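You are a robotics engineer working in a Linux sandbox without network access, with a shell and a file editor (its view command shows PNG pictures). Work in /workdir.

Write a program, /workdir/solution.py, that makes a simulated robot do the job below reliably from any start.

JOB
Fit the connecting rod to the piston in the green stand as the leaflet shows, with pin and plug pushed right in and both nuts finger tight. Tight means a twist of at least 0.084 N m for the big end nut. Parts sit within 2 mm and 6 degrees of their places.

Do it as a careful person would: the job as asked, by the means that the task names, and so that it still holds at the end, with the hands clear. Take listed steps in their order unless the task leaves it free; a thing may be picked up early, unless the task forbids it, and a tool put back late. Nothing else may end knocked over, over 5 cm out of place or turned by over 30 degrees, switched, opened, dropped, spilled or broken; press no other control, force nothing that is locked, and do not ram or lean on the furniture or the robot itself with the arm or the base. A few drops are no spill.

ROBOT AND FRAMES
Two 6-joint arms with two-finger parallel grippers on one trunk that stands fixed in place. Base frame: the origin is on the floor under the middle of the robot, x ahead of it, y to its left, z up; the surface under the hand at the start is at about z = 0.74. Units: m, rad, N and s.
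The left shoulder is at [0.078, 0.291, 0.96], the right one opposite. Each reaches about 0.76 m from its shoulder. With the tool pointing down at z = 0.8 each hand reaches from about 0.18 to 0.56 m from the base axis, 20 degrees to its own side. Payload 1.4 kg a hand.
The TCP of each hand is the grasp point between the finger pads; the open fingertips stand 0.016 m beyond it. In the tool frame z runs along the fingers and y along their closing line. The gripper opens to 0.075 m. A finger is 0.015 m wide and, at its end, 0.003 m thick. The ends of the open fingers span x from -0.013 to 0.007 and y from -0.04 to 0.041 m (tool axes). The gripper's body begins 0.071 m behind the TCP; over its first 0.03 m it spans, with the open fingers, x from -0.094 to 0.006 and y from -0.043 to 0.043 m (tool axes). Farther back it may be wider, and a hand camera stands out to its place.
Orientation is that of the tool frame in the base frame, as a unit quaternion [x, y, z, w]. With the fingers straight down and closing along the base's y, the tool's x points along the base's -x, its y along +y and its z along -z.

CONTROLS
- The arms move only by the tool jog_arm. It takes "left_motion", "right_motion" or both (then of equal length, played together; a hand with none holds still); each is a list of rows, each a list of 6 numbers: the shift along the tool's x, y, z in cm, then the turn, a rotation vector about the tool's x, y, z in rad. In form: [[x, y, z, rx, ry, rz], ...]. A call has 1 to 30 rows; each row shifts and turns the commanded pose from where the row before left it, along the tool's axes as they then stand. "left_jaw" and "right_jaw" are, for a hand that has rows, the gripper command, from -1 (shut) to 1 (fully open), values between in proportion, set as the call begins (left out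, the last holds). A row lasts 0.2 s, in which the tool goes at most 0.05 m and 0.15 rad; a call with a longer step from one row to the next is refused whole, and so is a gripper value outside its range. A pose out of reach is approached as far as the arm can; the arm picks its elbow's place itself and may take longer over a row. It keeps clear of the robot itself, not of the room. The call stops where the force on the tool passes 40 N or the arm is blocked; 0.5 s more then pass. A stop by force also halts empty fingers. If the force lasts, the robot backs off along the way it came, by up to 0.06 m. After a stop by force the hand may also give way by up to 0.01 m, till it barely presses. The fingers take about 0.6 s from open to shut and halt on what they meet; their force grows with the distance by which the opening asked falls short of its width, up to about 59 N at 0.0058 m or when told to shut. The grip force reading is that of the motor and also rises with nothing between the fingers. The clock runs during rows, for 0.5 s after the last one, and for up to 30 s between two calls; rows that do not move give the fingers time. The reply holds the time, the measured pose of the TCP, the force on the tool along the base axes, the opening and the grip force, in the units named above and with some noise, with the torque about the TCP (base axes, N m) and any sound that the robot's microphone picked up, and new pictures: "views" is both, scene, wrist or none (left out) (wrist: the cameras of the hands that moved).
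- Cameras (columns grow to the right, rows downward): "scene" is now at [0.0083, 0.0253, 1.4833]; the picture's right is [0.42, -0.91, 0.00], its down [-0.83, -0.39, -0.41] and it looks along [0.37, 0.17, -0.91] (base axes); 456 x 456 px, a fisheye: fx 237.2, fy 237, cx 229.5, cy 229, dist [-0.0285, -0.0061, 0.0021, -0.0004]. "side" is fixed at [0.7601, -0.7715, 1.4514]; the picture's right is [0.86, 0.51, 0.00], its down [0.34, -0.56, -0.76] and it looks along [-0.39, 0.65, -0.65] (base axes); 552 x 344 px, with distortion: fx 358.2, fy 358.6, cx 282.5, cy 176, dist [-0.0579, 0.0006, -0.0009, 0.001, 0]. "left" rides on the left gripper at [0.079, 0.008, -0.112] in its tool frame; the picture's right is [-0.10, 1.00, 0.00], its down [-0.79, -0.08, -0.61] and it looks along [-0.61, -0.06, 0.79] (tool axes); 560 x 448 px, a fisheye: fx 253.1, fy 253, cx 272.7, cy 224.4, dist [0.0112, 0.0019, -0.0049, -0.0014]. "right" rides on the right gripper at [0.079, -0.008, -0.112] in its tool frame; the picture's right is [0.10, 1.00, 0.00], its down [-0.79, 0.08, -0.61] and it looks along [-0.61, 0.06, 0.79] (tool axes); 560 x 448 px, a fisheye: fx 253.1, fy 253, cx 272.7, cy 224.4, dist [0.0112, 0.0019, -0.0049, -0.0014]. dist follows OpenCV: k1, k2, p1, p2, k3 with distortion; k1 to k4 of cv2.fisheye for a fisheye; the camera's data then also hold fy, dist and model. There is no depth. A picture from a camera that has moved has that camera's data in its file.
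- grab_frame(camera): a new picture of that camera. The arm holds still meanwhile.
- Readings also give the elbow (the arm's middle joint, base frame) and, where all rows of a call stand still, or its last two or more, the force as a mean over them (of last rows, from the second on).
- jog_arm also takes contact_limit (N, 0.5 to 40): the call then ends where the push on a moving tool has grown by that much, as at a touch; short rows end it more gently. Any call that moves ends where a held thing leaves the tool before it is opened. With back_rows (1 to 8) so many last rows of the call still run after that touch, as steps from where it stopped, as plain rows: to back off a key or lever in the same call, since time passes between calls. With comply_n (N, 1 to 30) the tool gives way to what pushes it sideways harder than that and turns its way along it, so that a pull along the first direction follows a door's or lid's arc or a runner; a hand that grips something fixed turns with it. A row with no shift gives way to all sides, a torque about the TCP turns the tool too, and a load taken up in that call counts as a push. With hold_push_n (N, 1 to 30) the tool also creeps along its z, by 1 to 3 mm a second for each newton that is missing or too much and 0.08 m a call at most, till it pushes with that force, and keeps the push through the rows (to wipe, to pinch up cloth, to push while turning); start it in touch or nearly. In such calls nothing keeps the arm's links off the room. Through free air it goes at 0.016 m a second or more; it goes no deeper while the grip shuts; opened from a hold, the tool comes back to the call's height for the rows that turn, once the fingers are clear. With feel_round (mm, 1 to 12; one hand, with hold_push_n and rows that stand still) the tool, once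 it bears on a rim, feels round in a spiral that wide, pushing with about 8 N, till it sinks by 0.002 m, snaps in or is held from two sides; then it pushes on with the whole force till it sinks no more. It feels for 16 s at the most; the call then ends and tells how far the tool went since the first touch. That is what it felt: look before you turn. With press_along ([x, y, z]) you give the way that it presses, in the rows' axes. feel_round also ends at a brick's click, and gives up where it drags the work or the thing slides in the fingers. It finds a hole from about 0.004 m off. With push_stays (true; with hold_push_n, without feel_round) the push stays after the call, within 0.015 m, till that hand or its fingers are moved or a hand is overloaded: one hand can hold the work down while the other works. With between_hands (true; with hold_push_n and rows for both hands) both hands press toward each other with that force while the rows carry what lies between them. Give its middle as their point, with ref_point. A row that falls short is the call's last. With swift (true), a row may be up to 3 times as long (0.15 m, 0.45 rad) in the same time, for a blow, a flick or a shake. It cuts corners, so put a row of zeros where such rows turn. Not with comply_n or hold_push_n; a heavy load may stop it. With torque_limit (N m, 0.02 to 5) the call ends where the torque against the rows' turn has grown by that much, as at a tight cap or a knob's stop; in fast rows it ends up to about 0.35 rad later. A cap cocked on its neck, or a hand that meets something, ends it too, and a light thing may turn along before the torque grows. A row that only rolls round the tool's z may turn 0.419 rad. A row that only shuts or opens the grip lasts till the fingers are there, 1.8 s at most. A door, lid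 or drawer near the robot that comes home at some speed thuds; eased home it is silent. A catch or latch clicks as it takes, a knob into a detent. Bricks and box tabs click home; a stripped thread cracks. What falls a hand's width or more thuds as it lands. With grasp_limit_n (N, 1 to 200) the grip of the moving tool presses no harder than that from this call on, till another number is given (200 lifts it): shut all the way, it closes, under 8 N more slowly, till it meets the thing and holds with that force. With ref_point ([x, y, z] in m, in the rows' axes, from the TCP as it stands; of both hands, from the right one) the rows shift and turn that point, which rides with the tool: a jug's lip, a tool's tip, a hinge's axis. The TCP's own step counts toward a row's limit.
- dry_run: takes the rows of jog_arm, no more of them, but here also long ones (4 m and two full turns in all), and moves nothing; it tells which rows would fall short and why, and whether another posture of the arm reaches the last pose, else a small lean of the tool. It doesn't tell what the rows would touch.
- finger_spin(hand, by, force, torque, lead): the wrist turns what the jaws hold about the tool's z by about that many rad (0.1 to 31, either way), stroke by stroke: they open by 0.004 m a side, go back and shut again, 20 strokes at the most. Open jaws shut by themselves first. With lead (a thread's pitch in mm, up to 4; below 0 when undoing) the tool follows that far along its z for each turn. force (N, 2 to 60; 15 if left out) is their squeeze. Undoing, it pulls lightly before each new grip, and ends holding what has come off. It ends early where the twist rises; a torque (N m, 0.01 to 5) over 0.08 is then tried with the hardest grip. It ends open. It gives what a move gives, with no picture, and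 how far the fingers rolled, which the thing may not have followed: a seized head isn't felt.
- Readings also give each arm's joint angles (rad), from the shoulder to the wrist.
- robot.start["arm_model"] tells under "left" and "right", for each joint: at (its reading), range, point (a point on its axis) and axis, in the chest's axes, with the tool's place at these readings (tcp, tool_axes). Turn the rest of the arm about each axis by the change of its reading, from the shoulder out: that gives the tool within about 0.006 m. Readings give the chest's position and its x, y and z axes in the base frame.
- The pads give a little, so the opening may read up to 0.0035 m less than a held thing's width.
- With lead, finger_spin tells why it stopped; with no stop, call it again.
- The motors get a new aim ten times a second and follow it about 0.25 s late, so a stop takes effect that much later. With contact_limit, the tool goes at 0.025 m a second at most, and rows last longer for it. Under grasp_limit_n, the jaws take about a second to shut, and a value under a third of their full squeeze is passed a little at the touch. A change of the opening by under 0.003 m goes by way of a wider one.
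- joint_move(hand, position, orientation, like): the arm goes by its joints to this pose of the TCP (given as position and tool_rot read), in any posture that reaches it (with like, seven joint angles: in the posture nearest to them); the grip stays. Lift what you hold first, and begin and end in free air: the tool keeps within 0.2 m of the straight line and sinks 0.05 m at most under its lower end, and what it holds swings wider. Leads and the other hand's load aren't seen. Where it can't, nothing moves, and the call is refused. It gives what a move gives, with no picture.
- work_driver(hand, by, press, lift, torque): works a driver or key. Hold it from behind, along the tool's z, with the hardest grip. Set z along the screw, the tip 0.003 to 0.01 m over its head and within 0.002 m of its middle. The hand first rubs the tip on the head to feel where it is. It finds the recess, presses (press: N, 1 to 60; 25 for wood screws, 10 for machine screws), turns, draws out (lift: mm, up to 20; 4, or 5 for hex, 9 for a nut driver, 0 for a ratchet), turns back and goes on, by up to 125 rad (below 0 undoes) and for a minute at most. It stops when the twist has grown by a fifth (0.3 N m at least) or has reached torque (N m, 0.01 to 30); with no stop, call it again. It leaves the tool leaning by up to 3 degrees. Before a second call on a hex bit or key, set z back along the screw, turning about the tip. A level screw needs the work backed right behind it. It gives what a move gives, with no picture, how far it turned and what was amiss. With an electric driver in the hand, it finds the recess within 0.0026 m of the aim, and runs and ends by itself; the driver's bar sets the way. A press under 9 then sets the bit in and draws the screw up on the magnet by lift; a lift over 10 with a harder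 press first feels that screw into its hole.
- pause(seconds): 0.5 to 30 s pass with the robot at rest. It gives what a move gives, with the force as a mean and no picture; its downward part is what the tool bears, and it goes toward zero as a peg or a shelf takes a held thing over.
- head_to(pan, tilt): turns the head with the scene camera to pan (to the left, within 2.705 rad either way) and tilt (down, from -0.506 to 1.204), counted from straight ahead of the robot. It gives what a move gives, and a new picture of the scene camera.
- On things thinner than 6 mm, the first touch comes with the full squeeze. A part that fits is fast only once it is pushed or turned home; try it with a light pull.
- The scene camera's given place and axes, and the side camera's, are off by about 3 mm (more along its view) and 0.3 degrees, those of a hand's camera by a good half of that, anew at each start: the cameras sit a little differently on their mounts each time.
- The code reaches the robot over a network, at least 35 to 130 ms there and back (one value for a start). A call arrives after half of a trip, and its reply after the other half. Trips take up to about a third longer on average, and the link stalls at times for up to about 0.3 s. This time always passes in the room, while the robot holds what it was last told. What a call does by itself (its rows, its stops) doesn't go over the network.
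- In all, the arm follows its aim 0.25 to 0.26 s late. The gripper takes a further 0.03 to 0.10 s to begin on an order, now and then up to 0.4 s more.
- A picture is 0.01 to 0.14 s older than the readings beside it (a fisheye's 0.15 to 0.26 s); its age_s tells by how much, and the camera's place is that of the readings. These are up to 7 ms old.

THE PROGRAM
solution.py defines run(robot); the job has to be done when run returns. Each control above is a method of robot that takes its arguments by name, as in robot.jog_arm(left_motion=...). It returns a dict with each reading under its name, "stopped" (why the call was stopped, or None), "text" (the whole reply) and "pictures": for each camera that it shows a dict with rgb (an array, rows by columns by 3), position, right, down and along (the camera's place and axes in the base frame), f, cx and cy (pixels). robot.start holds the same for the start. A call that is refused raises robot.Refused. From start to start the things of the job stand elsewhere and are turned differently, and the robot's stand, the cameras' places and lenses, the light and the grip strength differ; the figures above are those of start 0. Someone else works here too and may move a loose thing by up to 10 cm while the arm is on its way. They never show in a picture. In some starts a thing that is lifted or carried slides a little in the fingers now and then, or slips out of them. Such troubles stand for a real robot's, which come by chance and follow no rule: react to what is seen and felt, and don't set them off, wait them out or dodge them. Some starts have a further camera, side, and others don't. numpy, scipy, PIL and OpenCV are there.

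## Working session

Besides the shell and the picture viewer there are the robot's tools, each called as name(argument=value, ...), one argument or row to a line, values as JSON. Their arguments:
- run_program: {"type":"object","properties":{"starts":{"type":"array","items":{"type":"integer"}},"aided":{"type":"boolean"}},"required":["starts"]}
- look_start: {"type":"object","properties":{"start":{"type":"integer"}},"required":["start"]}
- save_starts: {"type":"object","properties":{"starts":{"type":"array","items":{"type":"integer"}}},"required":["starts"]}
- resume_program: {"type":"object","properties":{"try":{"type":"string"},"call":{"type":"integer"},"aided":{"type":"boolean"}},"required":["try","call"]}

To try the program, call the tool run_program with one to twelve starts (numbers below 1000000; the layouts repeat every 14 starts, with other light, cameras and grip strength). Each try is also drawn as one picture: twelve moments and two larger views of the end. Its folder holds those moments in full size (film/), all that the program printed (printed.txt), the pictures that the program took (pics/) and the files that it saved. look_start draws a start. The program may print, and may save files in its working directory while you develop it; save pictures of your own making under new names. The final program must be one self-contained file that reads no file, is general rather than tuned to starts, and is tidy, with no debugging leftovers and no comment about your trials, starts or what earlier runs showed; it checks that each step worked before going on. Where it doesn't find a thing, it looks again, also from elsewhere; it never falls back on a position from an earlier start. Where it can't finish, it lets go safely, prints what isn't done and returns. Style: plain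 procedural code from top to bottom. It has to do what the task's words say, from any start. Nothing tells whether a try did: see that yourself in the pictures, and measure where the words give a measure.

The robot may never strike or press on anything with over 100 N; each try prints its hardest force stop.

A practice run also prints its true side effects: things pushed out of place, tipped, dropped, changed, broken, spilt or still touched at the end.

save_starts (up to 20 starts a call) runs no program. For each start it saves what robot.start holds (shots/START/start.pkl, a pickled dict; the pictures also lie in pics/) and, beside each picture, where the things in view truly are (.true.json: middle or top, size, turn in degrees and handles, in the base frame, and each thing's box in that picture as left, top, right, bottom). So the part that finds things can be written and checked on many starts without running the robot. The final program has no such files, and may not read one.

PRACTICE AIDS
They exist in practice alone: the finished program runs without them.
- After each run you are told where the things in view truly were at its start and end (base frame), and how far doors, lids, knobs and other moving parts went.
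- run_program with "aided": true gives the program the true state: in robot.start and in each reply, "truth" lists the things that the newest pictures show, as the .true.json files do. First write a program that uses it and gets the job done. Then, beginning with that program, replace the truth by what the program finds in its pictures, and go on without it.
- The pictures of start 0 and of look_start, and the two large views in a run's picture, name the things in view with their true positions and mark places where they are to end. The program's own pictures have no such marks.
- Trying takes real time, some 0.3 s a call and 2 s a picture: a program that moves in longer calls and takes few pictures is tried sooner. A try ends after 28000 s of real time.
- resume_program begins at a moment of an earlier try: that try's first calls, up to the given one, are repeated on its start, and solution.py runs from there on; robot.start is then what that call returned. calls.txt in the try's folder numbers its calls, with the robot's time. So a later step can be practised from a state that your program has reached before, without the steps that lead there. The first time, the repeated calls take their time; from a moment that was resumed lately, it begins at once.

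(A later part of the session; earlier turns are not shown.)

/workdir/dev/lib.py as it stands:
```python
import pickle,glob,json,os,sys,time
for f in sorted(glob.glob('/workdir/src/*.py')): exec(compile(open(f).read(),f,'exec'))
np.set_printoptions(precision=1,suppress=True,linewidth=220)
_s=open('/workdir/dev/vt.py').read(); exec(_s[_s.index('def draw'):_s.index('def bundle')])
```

```bash
cd /workdir; cat src/90_fit.py
```

```text
# ---------------------------------------------------------------- fitting the parts

def misfit(job, name, point=np.zeros(3)):
    """How far a point of a part is from its place, in mm along the stand's axes."""
    return (apply(inv(seat(job, name)) @ where(job, name), point) - point) / MM


def sight_work(job, arm, name):
    """Take a picture at the stand, and learn from it where the hand and the seat of a part are."""
    view, wandering = look(job, arm), slot(arm["hand"]).start + np.arange(6)
    job["cov"][wandering, wandering] += (0.6 * PLAY) ** 2
    for other in ["stand"] + dict(pin=["piston"], plug=["piston"], shell=["rod"]).get(name, []):
        sight(job, view, other)
    return view


def way_in(job, name):
    return job["at"]["stand"][:3, :3] @ (EX if name in ("pin", "plug") else -EZ)


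def to_go(job, name, point=np.zeros(3)):
    """How many mm a point of a part has still to go along its way in."""
    return (apply(seat(job, name), point) - apply(where(job, name), point)) @ way_in(job, name) / MM


def before_seat(job, name, mm):
    return pose(p=-mm * MM * way_in(job, name)) @ seat(job, name)


def sight_offered(job, arm, doubt):
    """Check the held part against the stand. The rod's slant and distance are hard to judge there, so they are kept."""
    usual = [(0.2, 0.3, 1.5), (1, 0.25, 0.2)] if arm["holds"] == "rod" else [(1.5, 0.3, 1.5), (1.5, 4, 1.5)]
    return sight_held(job, sight_work(job, arm, arm["holds"]), *doubt * np.array(usual))


def offer(job, arm, mm):
    """Bring the held part to so many mm before its seat, checking it against the stand in pictures on the way."""
    name = arm["holds"]
    travel(job, arm, seat(job, name) @ STANDOFF[kind(name)] @ inv(arm["grip"]), exact=True)
    if not (sight_offered(job, arm, 1) or sight_offered(job, arm, 3)):
        return False
    follow(job, arm, line(tool_at(arm), before_seat(job, name, mm) @ inv(arm["grip"]), 4))
    sight_offered(job, arm, 0.35)
    log('near', misfit(job, name), between(seat(job, name), where(job, name))[3:] / DEG, lag(arm))
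    return True


def press(job, arm, point, step, force, sway=0.0):
    """Move a point of the tool by a step while pushing with a force, and sway it sideways by so many N."""
    n = 14 if sway else 4 + int(norm(step) / 0.003)
    share = np.minimum(np.arange(1, n + 1) / (n - 3), 1)[:, None]
    way, side = unit(force), job["at"]["stand"][:3, 1]
    sways = np.array([[*side, 0, 0, 0], [*np.cross(way, side) * 1.4, 0, 0, 0], [0, 0, 0, *EZ * 0.2 * abs(way[2])]])
    loads = np.r_[force, 0, 0, 0] * np.minimum(np.arange(1, n + 1) / 2, 1)[:, None]
    loads[1:-1] += sway * np.sin(np.arange(n - 2)[:, None] * np.pi / 3 + [0, 1.6, 0.8]) @ sways
    bear(job, arm, pose(p=share * step) @ tool_at(arm), point, loads)


def work_in(job, arm, point, goal, way, efforts):
    """Push a point of the tool along a way to a goal, with the next effort (force, sway) each time it sticks.

    Returns the mm that it lacks."""
    def lacking():
        return (goal - apply(tool_at(arm), point)) @ way / MM

    for force, sway in efforts:
        left = np.inf
        while 0.3 < lacking() < left - 1.5:
            left = lacking()
            aside = goal - apply(tool_at(arm), point) - left * MM * way
            press(job, arm, point, 0.7 * aside + min(left + 1, 2 if sway else 6) * MM * way, force * way, sway)
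            log('  work', force, sway, (apply(tool_at(arm), point) - goal) @ job["at"]["stand"][:3, :3] * 1e3)
    return lacking()


def work_part(job, arm, point, mm, efforts):
    """Push the held part in till a point of it is so many mm before its seat; returns the mm that it lacks."""
    name = arm["holds"]
    return work_in(job, arm, apply(arm["grip"], point), apply(before_seat(job, name, mm), point), way_in(job, name), efforts)


def enter(job, arm, point, entry, inside, efforts):
    """Start a point of the held part through a narrow entry and on till it is inside, both in mm before its seat.

    Where it lands on an edge, it is drawn back and tried a little to the side."""
    name = arm["holds"]
    way, side = way_in(job, name), job["at"]["stand"][:3, 1]
    for a, b in ((0, 0), (2, 0), (-2, 0), (0, 2), (0, -2), (3.5, 0), (-3.5, 0)):
        tip = apply(arm["grip"], point)
        target = apply(before_seat(job, name, entry), point) + (a * np.cross(way, side) + b * side) * MM
        if way[2] < -0.5:
            arc_down = unit(point_rates(arm, tip)[:3, 1])
            trim(job, arm, tip, target - 3.5 * MM * arc_down, arc_down, 3.5)
            lower(job, arm, tip, to_go(job, name, point) - entry + 5)
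        else:
            all(trim(job, arm, tip, target + mm * MM * way, way, 1.5, across) for mm, across in ((-2.5, 1.5), (-0.5, 1), (2, 1.3)))
        log('enter', a, b, misfit(job, name, point))
        if work_in(job, arm, tip, target + (entry - inside) * MM * way, way, efforts) < 1:
            return True
        follow(job, arm, line(tool_at(arm), before_seat(job, name, entry + 6) @ inv(arm["grip"]), 3))
        if not sight_offered(job, arm, 0.7):
            break
    return False


def withdraw(job, arm, x, z, **options):
    """Move the hand by so many mm along the stand's x and z."""
    T = tool_at(arm)
    follow(job, arm, line(T, pose(p=job["at"]["stand"][:3, :3] @ [x * MM, 0, z * MM]) @ T, 6), **options)


def poke(job, arm, end, start, efforts):
    """Push with the shut fingertips along the bore to an end, from so many mm before it. Returns the mm it lacks."""
    way, R = way_in(job, "pin"), job["at"]["stand"][:3, :3] @ tool_axes(0, 52 * DEG)
    T = pose(R, end - (start + 6) * MM * way - R @ CORNER)
    if norm(between(tool_at(arm), T)[:3]) > 0.05 or norm(between(tool_at(arm), T)[3:]) > 0.3:
        travel(job, use(job, arm), pose(p=-0.025 * way) @ T, gap=40, exact=True)
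        sight_work(job, arm, "plug")
    set_gap(job, arm, 0)
    follow(job, arm, line(tool_at(arm), T, 4))
    all(trim(job, arm, CORNER, end - mm * MM * way, way, 1.5, 2) for mm in np.linspace(start + 2, 0, 2 + int(start / 6)))
    lacking = work_in(job, arm, CORNER, end + 2 * MM * way, way, efforts) - 2
    withdraw(job, arm, -35, 5)
    return lacking


def step_aside(job, arm):
    """Take the hand's camera to where it sees how far things stand out of the piston's mouth."""
    mouth, way = apply(seat(job, "pin"), EX * (FACE_X - 8) * MM), way_in(job, "pin")
    aside = rot(EZ * np.sign(bearing(mouth, arm["base"]) - bearing(way)) * 50 * DEG) @ way - 0.3 * EZ
    T, _ = viewpoint(job, arm, mouth, aside, 0.19, margin=0.015)
    travel(job, use(job, arm), tool_at(arm) if T is None else T, gap=75)


def insert(job, arm):
    """Bring the held part into its seat, or as far as the fingers can follow. False if it does not go in."""
    name, origin = arm["holds"], np.zeros(3)
    lightly, firmly = [(0.5, 0), (1.5, 0), (2.5, 0), (2, 1)], [(1, 0), (2.5, 0), (4, 1), (6, 1.5)]
    if name == "rod":
        return (offer(job, arm, 33) and enter(job, arm, origin, 26, 21, lightly[:2])
                and enter(job, arm, EZ * 90 * MM, 15, 10.5, firmly)
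                and work_part(job, arm, EZ * 90 * MM, 2.5, firmly) < 10)
    if name == "pin":
        return (offer(job, arm, 52) and enter(job, arm, EX * 20.5 * MM, 47.7, 42, lightly)
                and work_part(job, arm, -EX * 10 * MM, 23.5, firmly) < 12)
    if name == "plug":
        fingers_at_face = apply(SEAT[name] @ inv(arm["grip"]), CORNER)[0] / MM - FACE_X
        return (offer(job, arm, 22) and enter(job, arm, EX * 10 * MM, 19, 14, lightly)
                and enter(job, arm, EX * 10 * MM, 11.2, 7, lightly[:2] + [(1.5, 0.7)])
                and work_part(job, arm, origin, fingers_at_face - 0.5, [(1, 0), (3, 0), (3, 0.7)]) < 2)
    if name == "shell":
        return offer(job, arm, 20) and enter(job, arm, origin, 11, 8, [(0.3, 0), (1, 0.7)])
    if name == "cap":
        return (offer(job, arm, 47) and enter(job, arm, origin, 40, 34, lightly)
                and work_part(job, arm, origin, 3.5, firmly + [(7, 2)]) < 2)
    return offer(job, arm, 22) and enter(job, arm, origin, 16, 9.5, lightly)


def copper_in_mouth(job, view):
    """Whether the plug's head shows in the piston's mouth."""
    ring = rot(EX * np.arange(12)[:, None] * np.pi / 6) @ EY * MM
    pixels = project(view, apply(job["at"]["piston"] @ shift(FACE_X - 2, 0, BORE_Z), [6 * ring, 12 * ring]))
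    colours = np.log(lookup(view["image"], pixels) + 6)
    head, around = np.median(colours[..., 0] - colours[..., 2], axis=1)
    log('  copper', head - around)
    return head - around > 0.5


def in_work(job, arm, name):
    """Look whether a part that was let go is about as far in as it should be, and note how it sits."""
    T = before_seat(job, name, max(to_go(job, name), 0))
    doubt = ([4, 0.5, 0.5], 1.5) if name in RACK else ([1, 1, 4], [4, 3, 3])
    doubt = ([0.8, 0.8, 1.5], [1.5, 1.5, 25]) if kind(name) == "nut" else doubt
    believe(job, name, T, spread(*doubt, both(T[:3, :3])))
    view = sight_work(job, arm, name)
    seen = sight(job, view, name, dict(pin=0.5, plug=0.3).get(name, 0.55))
    log('in_work', name, seen, misfit(job, name), between(seat(job, name), where(job, name))[3:] / DEG, truth(job, name))
    return copper_in_mouth(job, view) if name == "plug" else seen


def is_home(job, name):
    """Whether a part was last seen at its seat. The shell may lie a little askew, since the cap levels it."""
    off = between(seat(job, name), job["at"][name])
    return to_go(job, name) < 1.6 and norm(off[:3]) < 4.5 * MM and norm(off[3:]) < (12 if name == "shell" else 5) * DEG


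def push_pin(job, arm):
    """Push the pin in till its end is at the piston's face; the plug takes it the rest of the way."""
    mouth = apply(seat(job, "pin"), EX * (FACE_X - 1) * MM)
    lacking = poke(job, arm, mouth, max(to_go(job, "pin") - 6, 2), [(0.5, 0), (3, 0), (6, 1), (9, 2)])
    job["at"]["pin"] = before_seat(job, "pin", lacking + 7.7)
    return lacking < 2


def push_plug(job, arm):
    """Push the plug in, and the pin ahead of it, till they stop."""
    poke(job, arm, apply(seat(job, "plug"), -EX * 10 * MM), max(to_go(job, "plug"), 3) + 2, [(1, 0), (4, 0), (8, 0.7)])
    job["at"]["plug"] = seat(job, "plug")


# ---------------------------------------------------------------- turning the nuts

def stroke_plan(job, name):
    """An arm, and tool poses in the seat's frame that take it clockwise round a nut by one or two of its flats."""
    plans = []
    for arm, span, lean in itertools.product(ready_arms(job), (120, 60), (50, 56, 62, 68)):
        yaws = np.arange(span - 100, 101, 5)[:, None] - np.arange(0, span + 1, 7.5)
        sweeps = pose(rot(EZ * DEG * yaws[..., None])) @ grasp_pose((5, 0, 11), lean)
        spare = joints_for(arm, seat(job, name) @ shift(z=15) @ sweeps)[1].min(1)
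        if spare.max() > 0.05:
            plans.append((min(spare.max(), 0.28) + 0.002 * (span - lean), arm, sweeps[spare.argmax()]))
            log('strokes', arm['hand'], span, lean, spare.max())
    if not plans:
        raise Unfinished("no hand can turn the " + name)
    return max(plans, key=lambda plan: plan[0])[1:]


def stroke(job, arm, sweep, feel):
    """Grip the nut and turn it. To feel is to go in short steps, till the nut stays behind and spreads the fingers.

    A steady pull keeps the rod from rocking, which would walk the pin out.
    Returns the poses that the tool went through, and whether the nut stayed behind."""
    pull, gaps = -4.5 * way_in(job, "pin") - 0.5 * EZ, []
    for first, end in itertools.pairwise([0, *range(1, len(sweep) + 1, 2)] if feel else [0, len(sweep)]):
        follow(job, arm, sweep[first:end], gap=0, wait=0 if gaps else 3, force=pull, grasp_limit_n=30)
        gaps.append(arm["gap"])
        spread_out = gaps[-1] > max(min(gaps), 12.1) + 0.6
        if spread_out or gaps[-1] < 9:
            break
    log('  stroke', np.array(gaps), between(sweep[end - 1], tool_at(arm)) * 1e3)
    relax(job, arm)
    return sweep[:end], spread_out


def tighten(job, name):
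    """Turn a nut down its stud, stroke by stroke, till it sits on the cap and the fingers' grip turns it no more.

    To spread the fingers it has to resist with twice the twist that counts as tight."""
    arm, strokes = stroke_plan(job, name)
    half, lead, missed, by_corners, tight = len(strokes) // 2, np.zeros(3), 0, False, False
    travel(job, use(job, arm), seat(job, name) @ shift(z=22) @ strokes[half], gap=28, exact=True)
    sight_work(job, arm, name)
    follow(job, arm, line(tool_at(arm), seat(job, name) @ strokes[half], 4) + list(seat(job, name) @ strokes[half::-1]))
    for n in range(800 // len(strokes)):
        unseen = (n % 4 == 0 or tight or missed) and not in_work(job, arm, name)
        if tight or unseen and missed > 1:
            break
        sweep = seat(job, name) @ (strokes[:-4] if by_corners else strokes)  # a shorter stroke brings the flats round
        trim(job, arm, TIP, apply(sweep[0], TIP), sweep[0][:3, 1], 4, 3)
        sweep, tight = stroke(job, arm, sweep, to_go(job, name) < 1.7 or missed)
        missed, by_corners = (missed + 1) * (arm["gap"] < 9), arm["gap"] > 13.5
        job["at"][name] = shift(z=-PITCH * (len(sweep) - 1) / 48) @ job["at"][name]
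        follow(job, arm, pose(p=np.linspace(0, lead, len(sweep))) @ sweep[::-1], gap=28, wait=1)
        lead = np.clip(lead + 0.7 * (apply(sweep[0], TIP) - apply(tool_at(arm), TIP)), -8 * MM, 8 * MM)
        log('  back', between(sweep[0], tool_at(arm)) * 1e3, lead * 1e3)
    follow(job, arm, seat(job, name) @ pose(p=np.linspace(0, 25 * MM * EZ, half)) @ strokes[:half])
    if unseen and missed > 1:
        lose(job, name, apply(job["at"]["stand"], -0.06 * EX))
    return tight and to_go(job, name) < 1.6


# ---------------------------------------------------------------- the job

def put_back(job, arm):
    """Lay the held thing down where it was picked up."""
    travel(job, arm, shift(z=25) @ arm["taken"], exact=True)
    put_down(job, arm, arm["taken"])


def at_stand(job, name):
    return name in job["at"] and norm(misfit(job, name)) < 80 and where(job, name)[2, 3] > BENCH + 0.035


def let_go(job, arm):
    """Open the fingers; at the stand, draw back to where the part can be seen."""
    name = arm["holds"]
    job["bringer"][name] = arm["hand"]
    release(job, arm)
    if not at_stand(job, name):
        return lose(job, name, job["at"][name][:3, 3])
    job["at"][name] = before_seat(job, name, to_go(job, name) if name in RACK else 8.2 * (kind(name) == "nut"))
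    withdraw(job, arm, *dict(rod=(-40, 0), pin=(-30, 0), plug=(-15, 0), nut=(-5, 22)).get(kind(name), (-30, 15)))
    if name == "rod":
        set_gap(job, arm, 75)


def advance(job, name):
    """One try at fitting a part, from wherever it is now. True if it is then home."""
    if holder(job, name) or not at_stand(job, name):
        arm = holder(job, name) or pick(job, name)
        checkpoint(job, name)
        if not insert(job, arm):
            follow(job, arm, line(tool_at(arm), seat(job, name) @ STANDOFF[kind(name)] @ inv(arm["grip"]), 5))
            return put_back(job, arm)
        let_go(job, arm)
    if kind(name) == "nut":
        return tighten(job, name)
    arm = job[job["bringer"][name]]
    if name == "pin" and to_go(job, name) < 36:  # it went deep enough in the fingers for the bore to bear it
        return push_pin(job, arm)
    if name == "plug":
        push_plug(job, arm)
    if name in RACK:
        step_aside(job, arm)
    elif norm(between(tool_at(arm), job["at"][name])[:3]) > 0.12:
        travel(job, use(job, arm), seat(job, name) @ shift(-40, 0, 15) @ grasp_pose(FITTING_GRASP[name][0], 60), gap=75)
    if not in_work(job, arm, name):
        return lose(job, name, apply(job["at"]["stand"], -0.06 * EX))
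    checkpoint(job, name + 'in')
    if name in RACK:
        return push_pin(job, arm) if name == "pin" else is_home(job, name)
    if is_home(job, name):
        return True
    grasp(job, name, next(plan for plan in fitting_grasps(job, name) if plan["arm"] is arm))
    return False


def fit_part(job, name):
    """Fit a part and check that it is home, trying again where it is not."""
    for _ in range(7):
        try:
            if advance(job, name):
                job["fitted"].append(name)
                believe(job, name, seat(job, name), spread([0.5, 0.5, 0.2], 0.3))
                checkpoint(job, name + 'done')
                return
        except Slipped as trouble:
            print("Trying again: %s." % trouble)
            log('SLIPPED', name)
            let_go(job, holder(job, name))
        except (Unfinished, job["robot"].Refused) as trouble:
            print("Trying again: %s." % trouble)
            log(traceback.format_exc(limit=-3))
        if name in job["bringer"] and name not in job["at"]:  # it is nowhere on the bench, so look in the work again
            job["at"][name] = before_seat(job, name, 38 * (name == "pin"))
    raise Unfinished("the %s would not go home" % name)


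def refit_plug(job):
    """Work on the big end rocks the rod, which can walk pin and plug out, so they are pushed home once more."""
    job["fitted"].remove("plug")
    job["at"]["plug"] = before_seat(job, "plug", 10)
    fit_part(job, "plug")


def stand_back(job, arm):
    """Lay down what the hand still holds and take it clear of the work."""
    try:
        if arm["holds"]:
            put_back(job, arm)
        park(job, arm)
    except (Unfinished, job["robot"].Refused) as trouble:
        print("The %s hand stays where it is: %s." % (arm["hand"], trouble))
        job["robot"].jog_arm(**{arm["hand"] + "_motion": [[0] * 6] * 4, arm["hand"] + "_jaw": 1})


def run(robot):
    job = make_job(robot)
    try:
        for hand in HANDS:
            anchor(job, job[hand], job[hand]["read"])
        find_stand(job)
        find_leaflet(job)
        survey(job, loose(job))
        for hand in HANDS:
            calibrate(job, use(job, job[hand]))
        checkpoint(job, 'cal')
        for name in SEAT:
            fit_part(job, name)
        refit_plug(job)
        print("All parts are fitted.")
    except (Unfinished, robot.Refused) as trouble:
        print("Stopped: %s. Not fitted: %s." % (trouble, ", ".join(name for name in SEAT if name not in job["fitted"])))
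        log(traceback.format_exc())
    for hand in HANDS:
        stand_back(job, job[hand])
```

```bash
cd /workdir; cat dev/held3.py; cat dev/practice.py dev/x5.py; cat dev/ed.py
```

```text
exec(open('/workdir/dev/lib.py').read())
log=lambda *a:None
import copy
want=sys.argv[1]; W=dict(pin='gud',plug='plug')
src=open('/workdir/src/40_vision.py').read(); a=src.index('def edge_offsets'); b=src.index('def crowded')
exec(src[a:b].replace("    best = (","    if 'taken' in view: merit = merit * (lookup(view['taken'], samples['pixel'][:, None] + offsets[:, None] * normal[:, None]) < 0.5)\n    best = ("))
def mouth_mask(job,v):
    ring = rot(EX * np.arange(36)[:, None] * np.pi / 18) @ EY * MM
    px = project(v, apply(job["at"]["piston"] @ shift(FACE_X, 0, BORE_Z), 9.1 * ring))
    return cv2.polylines(np.zeros(v['image'].shape[:2],np.float32),[np.int32(px*16)],True,1,3,shift=4)
cache='/tmp/h3_%s.pkl'%want
if not os.path.exists(cache):
    S=[]
    for d in sys.argv[2:]:
        k=0;last=None
        for f in sorted(glob.glob(f'runs/{d}/p0*.pkl')):
            P=pickle.load(open(f,'rb')); job=P['job']; hand=list(P['pictures'])[0]
            if hand=='scene': continue
            arm=job[hand]; name=arm['holds']
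            k=k+1 if name==last else 0; last=name
            if name!=want or k>2: continue
            v=make_view(P['pictures'][hand],None); v['arm']=arm
            if k: sight(job,v,'stand'); sight(job,v,'piston')
            else: S.append([d.split('start')[1]])
            aimed(job,v); S[-1].append((job,v,[t for t in P['truth'] if W[want] in t['name']]))
    pickle.dump(S,open(cache,'wb'))
S=pickle.load(open(cache,'rb'))
def trial(covs,mask):
    out=[]
    for s in S:
        if len(s)<4: continue
        G=s[1][1]['arm']['grip']; row=[]
        for k,(job,v,t) in enumerate(s[1:]):
            arm=v['arm']; g=tool_at(arm)@G; C=carried(g[:3,3]-apply(tool_at(arm),TIP))@both(g[:3,:3]); v=dict(v)
            if k and mask: v['taken']=mouth_mask(job,v)
            T,_,sc=search(v,MESH[want],g,spread(*map(np.array,covs[k]),C),others(job,want))
            if sc<0.4: T=g
            G=inv(tool_at(arm))@T; sg=1 if want=='pin' else -1
            row+=[-np.degrees(np.arcsin(T[2,0]))*sg*(1 if k or want=='plug' else 1)-(90-t[0]['tilt']),sc]
        out.append(row)
    out=np.array(out)
    for k in range(3): print('  ',k,' '.join('%.0f'%x for x in out[:,2*k]),' sc %.2f min %.2f'%(out[:,2*k+1].mean(),out[:,2*k+1].min()))
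print([s[0] for s in S if len(s)>3])
A=([1.5,1,1.5],[2,4,2]); B=([1.5,.3,1.5],[1.5,4,1.5]); C_=([.5,.1,.5],[.5,1.4,.5]); Z=([.5,.1,.5],[.1,.1,.1])
for label,c,m in (('now',[A,B,C_],0),('mask',[A,B,C_],1),('frozen',[A,([1,.3,1.5],[.1,.2,.2]),Z],0),('none',[([1.5,1,1.5],[.1,.2,.2]),([1,.3,1.5],[.1,.2,.2]),Z],0)):
    print(label); trial(c,m)
import pickle, time, os, copy
np.set_printoptions(precision=1, suppress=True, linewidth=200)
DEV = dict(n=0, t0=time.time(), truth={}, clock=0)
def log(*a):
    with open('log.txt', 'a') as f: print('[%d %.0fs %.0fs]' % (DEV['n'], DEV['clock'], time.time() - DEV['t0']), *a, file=f)
def state(job): return copy.deepcopy({k: v for k, v in job.items() if k != 'robot'})
class Spy:
    def __init__(s, robot): s.r = robot; s.start = robot.start; s.Refused = robot.Refused
    def __getattr__(s, name):
        def call(**kw):
            if time.time() - DEV['t0'] > DEV.get('limit', 4800): raise RuntimeError('dev time limit')
            r = getattr(s.r, name)(**kw); DEV['n'] += 1
            if 'clock' in r: DEV['clock'] = r['clock']; DEV['last'] = r
            if 'clock' in r and 'job' in DEV: trace(DEV['job'], name, kw, r)
            if r.get('truth'): DEV['truth'] = r['truth']
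            if r.get('pictures') and 'job' in DEV:
                pickle.dump(dict(pictures=r['pictures'], truth=r.get('truth'), job=state(DEV['job'])), open('p%04d.pkl' % DEV['n'], 'wb'))
            extra = [l for l in r['text'].split('\n') if not l.startswith(('left_', 'right_', 'clock', 'chest', 'head pan', 'left joints allow', 'right joints allow', 'stops so far')) and l] if name != 'grab_frame' and name != 'head_to' else []
            if r['stopped'] or extra: log('NOTE', name, r['stopped'], ' | '.join(extra)[:300])
            return r
        return call
_make_job = make_job
def make_job(robot):
    DEV['job'] = _make_job(Spy(robot)); return DEV['job']
def checkpoint(job, name):
    pickle.dump(dict(state(job), n=DEV['n']), open('ck_%d.pkl' % DEV['n'], 'wb')); log('CHECKPOINT', name)
_search = search
def search(view, solid, guess, cov, masks):
    r = _search(view, solid, guess, cov, masks)
    log('  fit', [k for k in MESH if MESH[k] is solid], '%.2f' % r[2], between(guess, r[0]) * 1e3)
    return r
_trim = trim
def trim(job, arm, point, target, *a, **k):
    n = DEV['n']; r = _trim(job, arm, point, target, *a, **k); log('  trim', r, DEV['n'] - n, (apply(tool_at(arm), point) - target) * 1e3); return r
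def restore(robot, path):
    job = make_job(robot) if 'arm_model' in robot.start and len(robot.start.get('pictures', ())) > 2 else dict(robot=Spy(robot))
    job.update(pickle.load(open('/workdir/runs/' + path, 'rb'))); DEV['job'] = job; DEV['n'] = job.pop('n', 0)
    for h in HANDS: job[h].setdefault('friction', np.zeros((2, 6)))
    job.setdefault('fallen', [])
    if 'tried' not in job: job.update(tried=[], bringer={}); job['furniture'].append((shift(z=960), ((-200, -450, -185), (178, 450, -95))))
    for h, s in (('left', [-1, 1, 1, 1, -1, -1]), ('right', [1] * 6)):
        if 'sense' not in job[h]: job[h].update(sense=np.array(s), zeros=[np.array([0, 0, -.24, .24, -s[4] * np.pi / 2, 0])] * 5)
    return job
def lag(arm): return 'lag %s' % (arm['lag'] * 1e3)


def truth(job, word):
    word = dict(rod='conn', pin='gud').get(word, word.split()[0])
    return [(t['centre'], t['yaw'], t['tilt']) for t in DEV['truth'] if word in t['name']]
def force(arm):
    r = DEV['last']; return np.array(r.get(arm['hand'] + '_mean force', r[arm['hand'] + '_ft_force']))
import traceback
def guarded(f):
    def run(robot):
        try: f(robot)
        except Exception: log(traceback.format_exc())
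    return run
def trace(job, name, kw, r):
    h = DEV['hand'] = next((k.split('_')[0] for k in kw if k.endswith('_motion')), DEV.get('hand', 'left'))
    if 'stand' not in job.get('at', ()): return
    arm = job[h]; m = motor_angles(dict(arm, zeros=list(arm['zeros'])), r); e = ideal_joints(arm, arm['command'])[0] - m; q = m - windup(arm, m, e)[0]; T = inv(job['at']['stand']) @ tool_at(arm, q)
    f = lambda v, p='%.0f': ' '.join(p % x for x in v)
    with open('trace.txt', 'a') as o:
        print(DEV['n'], name[0] + str(len(kw.get(h + '_motion', ''))), h[0], 'tip', f(apply(T, TIP) * 1e3, '%.1f'), '| dq', f((q - arm['q']) * 1e3), '| e', f(e * 1e3),
              '| g %.1f %.0f' % (r[h + '_finger_gap'] * 1e3, r[h + '_finger_force']), '| F', f(r.get(h + '_mean force', r[h + '_ft_force'])), file=o)
run = guarded(run)
def sub(f,a,b):
    f='/workdir/'+f; s=open(f).read(); assert s.count(a)==1,(f,a,s.count(a)); open(f,'w').write(s.replace(a,b))
def redef(f,name,text):
    """replace a top-level function"""
    import re
    f='/workdir/'+f; s=open(f).read(); m=re.search(r'^def %s\(.*?(?=^\S|\Z)'%name,s,re.S|re.M); assert m,name
    open(f,'w').write(s[:m.start()]+(text.strip('\n')+'\n\n\n' if text.strip() else '')+s[m.end():])
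```

```bash
cd /workdir; cat src/60_motion.py src/70_find.py
```

```text
# ---------------------------------------------------------------- keeping clear

# Balls (x, y, z, radius) that fill a hand's camera, its bracket, the motor and the fingers' rail, in the tool's frame.
BODY_BALLS = np.array([(84, 0, -119, 21)] + [(x, 0, -116, 8) for x in (0, 20, 40, 60)]
                      + [(-44, 0, z, 34) for z in (-100, -130, -160)]
                      + [(x, y, -78, 16) for x in (-82, -57, -32, -6) for y in (-32, 0, 32)]) * MM


def finger_balls(gap):
    rows = ((12, 1.8, -7), (4, 2, -13), (-5, 2.5, -20), (-15, 3, -27), (-29, 6, -36), (-44, 9, -46), (-60, 11, -76))
    return np.array([(x, side * (gap / 2 + r), z, r) for z, r, back in rows for side in (1, -1)
                     for x in np.linspace(back + r, 7 - r, 2 + -back // 18)]) * MM


def box_balls(name):
    """Balls that fill a thing's boxes, in its own frame."""
    balls = []
    for low, high in np.array(BOXES[kind(name)], float):
        r = (high - low).min() / 2
        rows = [np.linspace(a + r, b - r, int(np.ceil((b - a) / r / 1.2 - 0.7))) for a, b in zip(low, high)]
        balls += [(*centre, r) for centre in itertools.product(*rows)]
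    return np.array(balls) * MM


def load_balls(arm, gap):
    """The balls of a hand together with what it holds."""
    balls = np.vstack([BODY_BALLS, finger_balls(gap)])
    if not arm["holds"]:
        return balls
    held = box_balls(arm["holds"])
    return np.vstack([balls, np.c_[apply(arm["grip"], held[:, :3]), held[:, 3]]])


def arm_balls(arm, q, balls):
    """Centres and radii of the hand's balls, of balls along the links, and of the motor that juts from the wrist."""
    T, (_, places, axes) = tool_at(arm, q), skeleton(arm, q)
    hand = np.einsum("...ij,nj->...ni", T[..., :3, :3], balls[:, :3]) + T[..., None, :3, 3]
    share = np.linspace(0.2, 1, 5)[:, None]
    links = [places[..., [i], :] * (1 - share) + places[..., [i + 1], :] * share for i in (1, 2)]
    motor = places[..., [4], :] - axes[..., [4], :] * np.array([[0], [0.04], [0.075]])
    return np.concatenate([hand, *links, motor], -2), np.r_[balls[:, 3], [0.05] * 10, [0.04] * 3]


def box_room(job, centres, radii, ignore):
    """How far balls keep from the furniture and the things that no hand holds."""
    boxes = job["furniture"] + [(T, box) for name, T in job["at"].items() for box in BOXES[kind(name)]
                                if name not in ignore and not holder(job, name)]
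    room = np.ones(centres.shape[:-2])
    for T, (low, high) in boxes:
        outside = np.abs(apply(inv(T), centres) - np.add(low, high) / 2 * MM) - np.subtract(high, low) / 2 * MM
        room = np.minimum(room, (norm(np.maximum(outside, 0)) + np.minimum(outside.max(-1), 0) - radii).min(-1))
    return room


def clearance(job, arm, q, balls, ignore=(), other=None):
    """How far the arm keeps from the bench, the things on it and perhaps the other arm, at joint readings."""
    centres, radii = arm_balls(arm, q, balls)
    room = np.minimum((centres[..., 2] - BENCH - radii).min(-1) + ("bench" in ignore),
                      box_room(job, centres, radii, ignore))
    for centre, radius in zip(*arm_balls(other, other["q"], BODY_BALLS)) if other else ():
        room = np.minimum(room, (norm(centres - centre) - radii - radius - 0.03).min(-1))
    return room


def other_arm(job, arm):
    return job[HANDS[1 - HANDS.index(arm["hand"])]]


def joint_line(a, b, step):
    return np.linspace(a, b, int(np.abs((b - a) * [1.4, 1.4, 1, 1, 1, 0.8]).max() / step) + 2)[1:]


def free_path(job, arm, goal, balls, first):
    """Joint rows to the goal that keep a margin, or as much of it as the two ends allow.

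    The first attempt is straight; later ones rise and stray more and more."""
    start, random, other = arm["q"], job["random"], other_arm(job, arm)
    ends = clearance(job, arm, np.array([start, goal]), balls, (), other)
    for margin, attempt in itertools.product((0.025, 0.008), range(first, 150)):
        rise, stray = min(0.015 * attempt, 0.2) * random.uniform(0.3, 1, 2), min(0.006 * attempt, 0.35)
        bases = [[(start + goal) / 2], [start, goal], [start], [goal]][attempt % 4] if attempt else []
        vias = [np.clip(q + up * np.array([0, -3.2, 1.6, 1, 0, 0]) + random.normal(0, stray, 6),
                        *(arm["limits"] + [0.1, -0.1]).T) for q, up in zip(bases, rise)]
        legs = list(itertools.pairwise([start, *vias, goal]))
        fine = np.vstack([joint_line(a, b, 0.04) for a, b in legs])
        tips = skeleton(arm, np.vstack([start, fine]))[0][:, :3, 3]
        gone = np.cumsum(norm(np.diff(tips, axis=0)))
        need = np.minimum(ends[0] + 10 * margin * gone, ends[1] + 10 * margin * (gone[-1] - gone)) - 0.004
        near_trunk = norm(tips[:, :2]).min() < 0.24
        if not near_trunk and (clearance(job, arm, fine, balls, (), other) >= np.minimum(need, margin)).all():
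            return np.vstack([joint_line(a, b, 0.11) for a, b in legs])
    raise Unfinished("no free way for the %s arm" % arm["hand"])


# ---------------------------------------------------------------- moving

def anchor(job, arm, T):
    """Command a pose outright; rows only add to the commanded pose, which so drifts from what it is thought to be."""
    arm["command"] = T
    take_readings(job, job["robot"].joint_move(hand=arm["hand"], position=T[:3, 3].tolist(),
                                               orientation=Rotation.from_matrix(T[:3, :3]).as_quat().tolist()))


def send(job, arm, commands, gap=None, wait=0, rest=0, **options):
    """Play commanded tool poses, with still rows before and after them. False if the arm was stopped."""
    hand, rows = arm["hand"], [[0.0] * 6] * wait
    for goal in commands:
        step = between(arm["command"], goal)
        n = int(max(norm(step[:3]) / 0.048, norm(step[3:]) / 0.145)) + 1
        for i in range(n):
            R = nudge(arm["command"], step * i / n)[:3, :3]
            rows.append(np.r_[100 * step[:3] @ R / n, step[3:] @ R / n].tolist())
        arm["command"] = goal
    rows += [[0.0] * 6] * rest
    if gap is not None:
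        options[hand + "_jaw"] = float(np.clip(gap / 37.5 - 1, -1, 1))
    for first in range(0, len(rows), 30):
        reply = job["robot"].jog_arm(**{hand + "_motion": rows[first:first + 30]}, **options)
        take_readings(job, reply)
        slipped = arm["holds"] and (arm["gap"] < 6 or "left the tool" in str(reply["stopped"]))
        if slipped or reply["stopped"] or "out of reach" in reply["text"]:
            anchor(job, arm, arm["read"])
            if slipped:
                raise Slipped("the %s slipped out of the fingers" % arm["holds"])
            return False
    return True


def ways_along(arm, rows):
    """For each row of joint angles, the way in which each joint has last turned."""
    ways, way, last = [], np.zeros(6), arm["q"]
    for q in rows:
        way, last = np.clip(way + (q - last) / 0.002, -1, 1), q
        ways.append(way)
    return np.array(ways)


def run_joints(job, arm, rows, force=np.zeros(3), **options):
    """Take the joints through these angles, with the tool bearing with a force, and bring them to rest."""
    ways = ways_along(arm, rows)
    rows, ways = np.vstack([rows, [rows[-1]] * 3]) - SAG, np.vstack([ways, [ways[-1]] * 2, np.zeros(6)])
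    return send(job, arm, command_for(arm, rows, ways, force @ statics(arm, rows)[1][:, :3]), **options)


def follow(job, arm, poses, **options):
    """Take the tool through these true poses."""
    rows, spare = joints_for(arm, np.array(poses))
    if spare.min() < -0.12:
        raise Unfinished("the %s arm does not reach" % arm["hand"])
    return run_joints(job, arm, rows, **options)


def line(A, B, mm):
    """Poses from A to B, about so many mm apart."""
    step = between(A, B)
    n = int(max(norm(step[:3]), 0.1 * norm(step[3:])) / (mm * MM)) + 1
    return [nudge(A, step * (i + 1) / n) for i in range(n)]


def travel(job, arm, T, gap=None, exact=False):
    """Go to a true pose by a free way; exact if fine work is to follow."""
    goal, spare = joints_for(arm, T)
    if spare < -0.05:
        raise Unfinished("the %s arm does not reach" % arm["hand"])
    for first in (0, 5, 13):
        rows = np.vstack([arm["q"], free_path(job, arm, goal, load_balls(arm, gap or arm["gap"]), first)])
        eased = goal + np.outer([0.45, 0.15, 0.04, 0], rows[-2] - goal)
        wait = 3 if gap and gap < arm["gap"] - 3 and len(rows) < 8 else 0
        if run_joints(job, arm, np.vstack([rows[1:-1], eased]), gap=gap, wait=wait):
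            return anchor(job, arm, arm["command"]) if exact else None
    raise Unfinished("the %s arm was stopped on its way" % arm["hand"])


def step_joints(job, arm, steps, more=0.0, rest=1, **options):
    """Turn some joints by small angles; the others are left to their friction, which holds them still."""
    way = np.sign(steps)
    return send(job, arm, command_for(arm, arm["q"] + steps + more * way, way), rest=rest, **options)


def relax(job, arm, **options):
    """Let the arm stay where it is without pushing."""
    step_joints(job, arm, np.zeros((1, 6)), **options)


def point_rates(arm, point):
    """How each joint nudges the tool, told about a point of the tool's frame."""
    return carried(tool_at(arm)[:3, :3] @ point) @ statics(arm, arm["q"])[1]


def best_step(rates, error):
    """The turn of the few joints that best takes away a weighted error; each joint that turns adds its jitter."""
    steps = []
    for joints in (list(c) for n in (1, 2, 3) for c in itertools.combinations(range(5), n)):
        steps.append(np.zeros(6))
        steps[-1][joints] = np.linalg.solve((rates.T @ rates + 400 * np.eye(6))[joints][:, joints], (error @ rates)[joints])
    return min(steps, key=lambda s: norm(error - rates @ s) ** 2 + ((rates * JITTER * (s != 0)) ** 2).sum() / 4 + 400 * s @ s)


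def trim(job, arm, point, target, way=-EZ, along=1.2, across=1.0):
    """Bring a point of the tool to a target, to within so many mm along and across a way.

    On the way it learns the joints' friction, unless it fails, since then it may have been in touch."""
    weights = (np.eye(3) / across + np.outer(way, way) * (1 / along - 1 / across)) / MM
    friction = arm["friction"]
    for _ in range(9):
        error = weights @ (target - apply(tool_at(arm), point))
        if norm(error) < 1:
            return True
        step, q = np.clip(best_step(weights @ point_rates(arm, point)[:3], error), -0.05, 0.05), arm["q"]
        if not step_joints(job, arm, step[None]):
            break
        lacking = (step - (arm["q"] - q)) * np.sign(step)
        more = np.clip(600 * lacking, np.where(lacking > 0.6 * np.abs(step), 2.5, -4), 4)
        arm["friction"] = np.clip(arm["friction"] + more * np.array([step > 0, step < 0]), -10, 16)
    arm["friction"] = friction
    return False


def lower(job, arm, point, mm):
    """Lower a point of the tool by the shoulder alone, which adds no sideways jitter."""
    step = np.eye(6)[1] * -mm * MM / point_rates(arm, point)[2, 1]
    step_joints(job, arm, np.linspace(0, 1, int(abs(mm) / 2.5) + 2)[1:, None] * step)


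def bear(job, arm, poses, point, loads, **options):
    """Go through true poses while bearing with a load (force and torque, base axes) at a point of the tool."""
    torque = np.array(loads) @ point_rates(arm, point)
    q = joints_for(arm, np.array(poses))[0]
    return send(job, arm, command_for(arm, q, np.tanh((q - arm["q"] + torque / STIFFNESS) / 0.01), torque), **options)


def set_gap(job, arm, gap, **options):
    """Open or shut the fingers with the arm at rest."""
    relax(job, arm, gap=gap, rest=5, **options)


def rest_pose(arm):
    side = 1 if arm["hand"] == "left" else -1
    return tool_at(arm, np.array([0.95 * side, 0.05, 1.5, 1.35, 0, 0]))


def park(job, arm):
    if norm(between(tool_at(arm), rest_pose(arm))[:3]) > 0.03:
        travel(job, arm, rest_pose(arm))


# ---------------------------------------------------------------- finding things

RACK = dict(pin=shift(0, 49.3, 17.7), plug=shift(1.3, 4.2, 17.7))


def on_bench(mm, degrees):
    """Covariance of a thing that rests on something level."""
    return spread([mm, mm, 0.3], [0.3, 0.3, degrees])


def scene_view(job, pan):
    for hand in HANDS:
        park(job, job[hand])
    job["robot"].head_to(pan=float(pan), tilt=0.9)
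    picture = job["robot"].grab_frame(camera="scene")["pictures"]["scene"]
    return make_view(picture, stated_pose(picture))


def bearing(point, origin=np.zeros(3)):
    return np.arctan2(point[1] - origin[1], point[0] - origin[0])


def find_stand(job):
    solid = join(MESH["stand"], MESH["piston"])
    for pan in (0, -0.5, 0.5, -1, 1):
        view = scene_view(job, pan)
        area = (turn(EZ * pan) @ shift(520, 0, BENCH / MM), (0.27, 0.5))
        guesses = [T for _, T in spot(view, "stand", [], area, RESTS["stand"])[:3]]
        T, score = best_fit(view, solid, guesses, spread([12, 12, 0.01], [0.01, 0.01, 6]), [], job["random"], 12)
        if score > 0.55:
            T = T if T[:2, 0] @ T[:2, 3] > 0 else T @ turn(EZ * np.pi)
            believe(job, "stand", T, spread(0, 0))
            believe(job, "piston", T, spread([0.4, 0.4, 0.1], [0.1, 0.1, 2]))
            job["furniture"].append((T, ((290, -1500, 0), (400, 1500, 600))))  # the wall behind the bench
            return
    raise Unfinished("the green stand was not found")


def find_leaflet(job):
    """The leaflet stands close to the work, so the arms must know where."""
    stand = job["at"]["stand"]
    for aside in (-0.1, 0.2, -0.4):
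        view = scene_view(job, bearing(stand[:3, 3]) + aside)
        facing = [(pose(stand[:3, :3]) @ turn(-EZ * 30 * DEG), 70)]
        guesses = [T for _, T in spot(view, "leaflet", others(job), (stand @ shift(600), (0.5, 1.0)), facing)]
        T, score = best_fit(view, MESH["leaflet"], guesses, spread([25, 25, 0.01], [0.01, 0.01, 6]),
                            others(job), job["random"], 40)
        if score > 0.5:
            job["leaflet"] = placed(join(MESH["leaflet"], cuboid((-12, 200), (-222, 222), (0, 3), UNSEEN)), T)
            job["furniture"] += [(T @ LEAFLET_LEAN, ((-3, -215, 0), (20, 215, 305))),
                                 (T, ((0, -215, 0), (195, 215, 8)))]
            return
    raise Unfinished("the leaflet was not found")


def work_area(job):
    return job["at"]["stand"] @ shift(-70), (0.29, 0.5)


def rests(job, name):
    """The ways in which a thing may be resting."""
    return RESTS[kind(name)] if name in job["fallen"] else RESTS[kind(name)][:1]


def survey(job, names):
    """Look over the bench with the head's camera and note where these loose things lie now."""
    stand = job["at"]["stand"]
    view = scene_view(job, bearing(stand[:3, 3]) + job["random"].uniform(-0.15, 0.15))
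    known = [job["leaflet"]] + [placed(MESH[kind(n)], T) for n, T in job["at"].items() if n not in names]
    for name in sorted(names, key=lambda n: ["block", "rod", "shell", "cap", "pin", "plug", "nut"].index(kind(n))):
        sort = kind(name)
        found = [T for score, T in spot(view, sort, known, work_area(job), rests(job, name)) if score > SPOTTED[sort]]
        same = [T for T in found if name in job["at"] and norm(middle(name, T) - middle(name, job["at"][name])) < 0.014]
        if found and not same:
            believe(job, name, fit([view], MESH[sort], found[0], on_bench(6, 8), known, (3, 2, 2))[0], on_bench(5, 15))
        log('survey', name, len(found), len(same), job['at'][name][:3, 3] * 1e3 if name in job['at'] else None)
        if name in job["at"]:
            known.append(placed(MESH[sort], job["at"][name]))
        known += [placed(MESH[sort], T) for T in same[:1]]


def middle(name, T):
    edges = MESH[kind(name)]["edge"]
    return apply(T, (edges.min((0, 1)) + edges.max((0, 1))) / 2)


def viewpoint(job, arm, point, direction, distance, name=None, margin=0.025):
    """A free tool pose whose camera sees a point from about this direction and distance, and how far off that is."""
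    random, n = job["random"], 1500
    R = tool_axes((bearing(point, arm["base"]) + random.uniform(-1.5, 1.5, n))[:, None],
                  random.uniform(-0.3, 1.3, (n, 1)), random.normal(0, 0.25, (n, 1)))
    sight_line = R @ rot(-EY * 18 * DEG) @ EZ
    away = distance * np.exp(np.abs(random.normal(0, 0.3, n)))
    eye = point - sight_line * away[:, None]
    T = pose(R, eye - R @ arm["mount"][:3, 3])
    q, spare = joints_for(arm, T)
    cost = norm(sight_line - unit(direction)) + 1.5 * np.log(away / distance) + 0.1 * norm(q[:, 4:])
    best = [i for i in np.argsort(cost) if spare[i] > 0.1 and T[i, 0, 3] > 0.22][:200]
    hiding = join(job["leaflet"], placed(join(MESH["stand"], MESH["piston"]), job["at"]["stand"]))
    for i, room in zip(best, clearance(job, arm, q[best], load_balls(arm, 75))):
        if room > margin and (name == "stand" or not hidden(eye[i], point + 0.004 * np.eye(3), hiding).any()):
            return T[i], cost[i]
    return None, np.inf


def calibrate(job, arm):
    """Learn where the camera sits from the fingers in its picture, and the arm's errors from views of the stand."""
    views = []
    for gap in (40, 75):
        set_gap(job, arm, gap)
        views.append((dict(look(job, arm), T=arm["mount"], masks=[], only=BLACK), arm["gap"]))
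    doubt = spread([1.5, 1.5, 3], 0.17, carried(-arm["mount"][:3, 3]) @ both(arm["mount"][:3, :3]))
    for view, gap in views:
        fingers, _, score = fit([view], hand_mesh(gap), np.eye(4), doubt, reaches=(10, 7, 5, 3, 2, 2))
        log('mount', gap, fingers[:3, 3] * 1e3, score)
    arm["mount"] = inv(fingers) @ arm["mount"]
    stand, seen = job["at"]["stand"], 0
    centre = apply(stand, [0, 0, 0.075])
    for aside, down, distance in ((0, 45, 0.28), (25, 30, 0.22), (-30, 50, 0.22), (-25, 15, 0.21), (30, 55, 0.2),
                                  (35, 15, 0.2), (0, 65, 0.22), (0, 20, 0.19)):
        heading = (bearing(centre, arm["base"]) + bearing(stand[:3, 0])) / 2 + aside * DEG
        T, _ = viewpoint(job, arm, centre, rot(EZ * heading) @ rot(EY * down * DEG) @ EX, distance, "stand",
                         0.025 if seen else 0.05)
        if T is not None:
            travel(job, arm, T)
            seen += sight(job, look(job, arm), "stand")
    arm["ready"] = seen >= 4


def lowest(name, T):
    return apply(T, MESH[kind(name)]["edge"])[..., 2].min()


def resting_fit(job, view, name, area, rest, support=None):
    """The best pose of a thing that rests in this way in an area of the bench or of a support, and its score."""
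    sort, solid = kind(name), MESH[kind(name)]
    known, slack = others(job, name, support) + [job["leaflet"]], spread([3, 3, 1.5], [0.01, 0.01, 8])
    spotted = [T for score, T in spot(view, sort, known, area, [rest])[:2] if score > 0.2]
    if not spotted:
        return None, 0
    shade, view = paint_maps(view, sort, known, area)[0], clearest(view, name, spotted[0])

    def turned(yaws):
        return [turn(EZ * yaw * DEG, middle(name, T)) @ T for T in spotted for yaw in yaws]

    guesses = turned((0, -20, 20, 45, 70, 90, 110, 135) if sort in ("shell", "nut") else [0])
    guesses += [spotted[0] @ shift(y=y) for y in (-28, -14, 14, 28) if sort == "block"]  # the pin hides one end of it
    T, score = best_fit(view, solid, guesses, slack, known, job["random"], 3, shade)
    if score < 0.65:
        guesses = [T] + [search(view, solid, guess, 4 * slack, known)[0] for guess in turned((-6, 0, 6))[:3]]
        T, score = best_fit(view, solid, guesses, slack, known, job["random"], 5, shade)
    if 0.3 < score < 0.6 and name in job["fallen"] and sort not in ("plug", "nut"):
        leaning, better = best_fit(view, solid, [T], spread(2, 9), known, job["random"], 20, shade)
        T, score = (leaning, better - 0.1) if better > score + 0.15 else (T, score)
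    return pose(T[:3, :3], on_level(view, project(view, T[:3, 3]), T[2, 3] + area[0][2, 3] - lowest(name, T))), score


def recognise(job, view, name, reach):
    """Find a loose thing anew in a hand's picture, within a reach of where it was believed to be."""
    sort, fallen = kind(name), name in job["fallen"]
    areas = {None: (pose(p=[*middle(name, job["at"][name])[:2], BENCH]), (reach, reach))}
    if fallen and name != "block" and norm((job["at"].get("block", shift()) - job["at"][name])[:2, 3]) < reach + 0.05:
        sight(job, view, "block")
        areas["block"] = (job["at"]["block"] @ shift(z=9), (0.027, 0.071))
    T, score = max((resting_fit(job, view, name, area, rest, support) for support, area in areas.items()
                    for rest in rests(job, name)), key=lambda found: found[1])
    log('recognise', name, len(areas), score)
    least = 0.3 if sort == "pin" else 0.45  # the pin mirrors the bench, so its outline is faint
    if score < least:
        return False
    if sort in ("block", "pin") and T[:3, 0] @ job["at"]["stand"][:3, 0] < 0:
        T = T @ HALF_TURN
    rocking = dict(shell=[3, 0, 0], plug=[0, 8, 0]).get(sort, 0)
    believe(job, name, T, on_bench(2, 3) + spread(0, rocking, both(T[:3, :3])) + fallen * spread(0.7, 1))
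    return sight(job, view, name, least - 0.05)


def close_view(job, point, distance, slant=0):
    """A picture of a point on the bench from above, or from one of several slants. None if no hand gets there."""
    direction = -EZ + 0.7 * bool(slant) * rot(EZ * 2.1 * slant) @ EX
    choices = [(*viewpoint(job, arm, point, direction, distance), arm) for arm in ready_arms(job)]
    T, _, arm = min(choices, key=lambda choice: choice[1], default=(None, None, None))
    if T is None:
        return None
    travel(job, use(job, arm), T, gap=75)
    return look(job, arm)


def ready_arms(job):
    return [job[hand] for hand in HANDS if job[hand]["ready"]]


def use(job, arm):
    """Clear the other arm out of this one's way."""
    park(job, other_arm(job, arm))
    return arm


def racked(job, name):
    """Whether a part is taken to lie in its rails on the block."""
    return name in RACK and name not in job["fitted"] and (name not in job["at"] or job["at"][name][2, 3] > BENCH + 0.014)


def loose(job):
    """The things that lie free on the bench itself."""
    return [name for name in THINGS[2:] if name not in job["fitted"] and not racked(job, name)]


def lose(job, name, point):
    """Note that a thing may lie any way up; it is first looked for below a point."""
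    job["fallen"].append(name)
    believe(job, name, pose(p=[*point[:2], BENCH]) @ RESTS[kind(name)][0][0], on_bench(5, 15))


def seek(job, name, slant=0):
    """Look for a thing about where it is believed to be, first widely if it has fallen. Returns the view of it."""
    for reach in [0.16] * (name in job["fallen"]) + [0.16 if name in ("rod", "block") else 0.07]:
        distance = 0.14 + 0.45 * reach + 0.02 * slant
        view = name in job["at"] and close_view(job, middle(name, job["at"][name]), distance, slant)
        if not (view and recognise(job, view, name, reach)):
            return None
    return view


def find_on_block(job, name):
    for slant in range(2):
        view = seek(job, "block", slant) or locate(job, "block")
        for part in RACK:
            if racked(job, part):
                T = job["at"]["block"] @ RACK[part]
                believe(job, part, T, spread([3.5, 1.5, 0.5], [0.5, 0.5, 1], both(T[:3, :3])) * 4 ** slant)
        if sight(job, view, name):
            return view
    return lose(job, name, job["at"][name][:3, 3])


def locate(job, name):
    """Find a loose thing exactly: where it is believed to be, where the head sees it, or anywhere on the bench."""
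    view = racked(job, name) and find_on_block(job, name)
    for slant in range(3):
        view = view or seek(job, name, slant)
        if view:
            return view
        survey(job, loose(job))
    spots = apply(job["at"]["stand"], list(itertools.product((-0.24, -0.08, 0.1), np.linspace(-0.4, 0.4, 6), [0])))
    last = job["at"].get(name, job["at"]["stand"])[:3, 3]
    for point in spots[np.argsort(norm(spots - last))]:
        lose(job, name, point)
        view = seek(job, name)
        if view:
            return view
    del job["at"][name]
    raise Unfinished("the %s was not found" % name)
```

```bash
cd /workdir; time python3 dev/held3.py plug $(cd runs; ls -d 033_* 034_* 030_*)
```

```text
['12', '12', '17', '17', '17', '17', '18', '18', '10', '12', '17', '18', '2', '21', '8', '9', '100', '101', '102', '103', '105', '106', '106', '107', '108', '109', '111', '98', '99']
now
   0 1 -38 -1 -37 -13 -39 -1 -37 1 0 -0 -0 1 1 -0 -2 0 1 0 1 -1 -1 -37 0 -0 1 -1 1 0  sc 0.77 min 0.64
   1 2 2 5 3 13 6 -1 2 1 2 2 -0 0 4 2 0 -2 1 -1 0 2 1 4 -1 1 -1 2 3 1  sc 0.67 min 0.49
   2 5 2 5 1 0 5 1 -10 -1 1 0 -0 -0 -1 0 -0 -0 1 0 1 1 1 3 -1 -0 -1 -0 1 1  sc 0.64 min 0.36
mask
   0 1 -38 -1 -37 -13 -39 -1 -37 1 0 -0 -0 1 1 -0 -2 0 1 0 1 -1 -1 -37 0 -0 1 -1 1 0  sc 0.77 min 0.64
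   1 3 2 5 2 13 6 -1 2 0 2 2 0 -0 4 2 0 -2 1 -1 -0 2 1 5 -1 1 -1 1 3 1  sc 0.61 min 0.39
   2 5 2 5 1 0 5 1 -10 -2 1 0 0 -0 -0 -0 -0 -0 1 -0 -0 1 1 3 -2 -0 -2 -0 1 1  sc 0.55 min 0.24
frozen
   0 1 -38 -1 -37 -13 -39 -1 -37 1 0 -0 -0 1 1 -0 -2 0 1 0 1 -1 -1 -37 0 -0 1 -1 1 0  sc 0.77 min 0.64
   1 3 2 5 3 13 6 -1 1 1 2 2 0 -0 4 2 -0 -1 1 -1 1 2 1 4 -1 2 -1 1 3 1  sc 0.67 min 0.50
   2 5 2 5 1 1 5 1 -11 -1 1 1 0 -1 -0 -0 -1 -0 1 0 1 1 1 3 -2 0 -2 -1 0 1  sc 0.67 min 0.40
none
   0 1 -39 -1 -38 -14 -40 -2 -37 1 0 -0 -0 2 1 0 -2 0 1 1 1 -0 -1 -39 -0 -1 0 0 1 1  sc 0.75 min 0.59
   1 3 1 5 2 12 5 -2 1 -0 2 2 0 -0 4 2 0 -1 1 -0 1 3 1 2 -2 1 -2 2 3 2  sc 0.65 min 0.43
   2 5 1 5 -0 -0 4 0 -11 -2 2 1 0 -0 -0 0 -0 -0 1 1 1 2 1 1 -2 -0 -2 -0 1 2  sc 0.65 min 0.40
real	0m34.327s
user	0m47.797s
sys	0m2.244s
```

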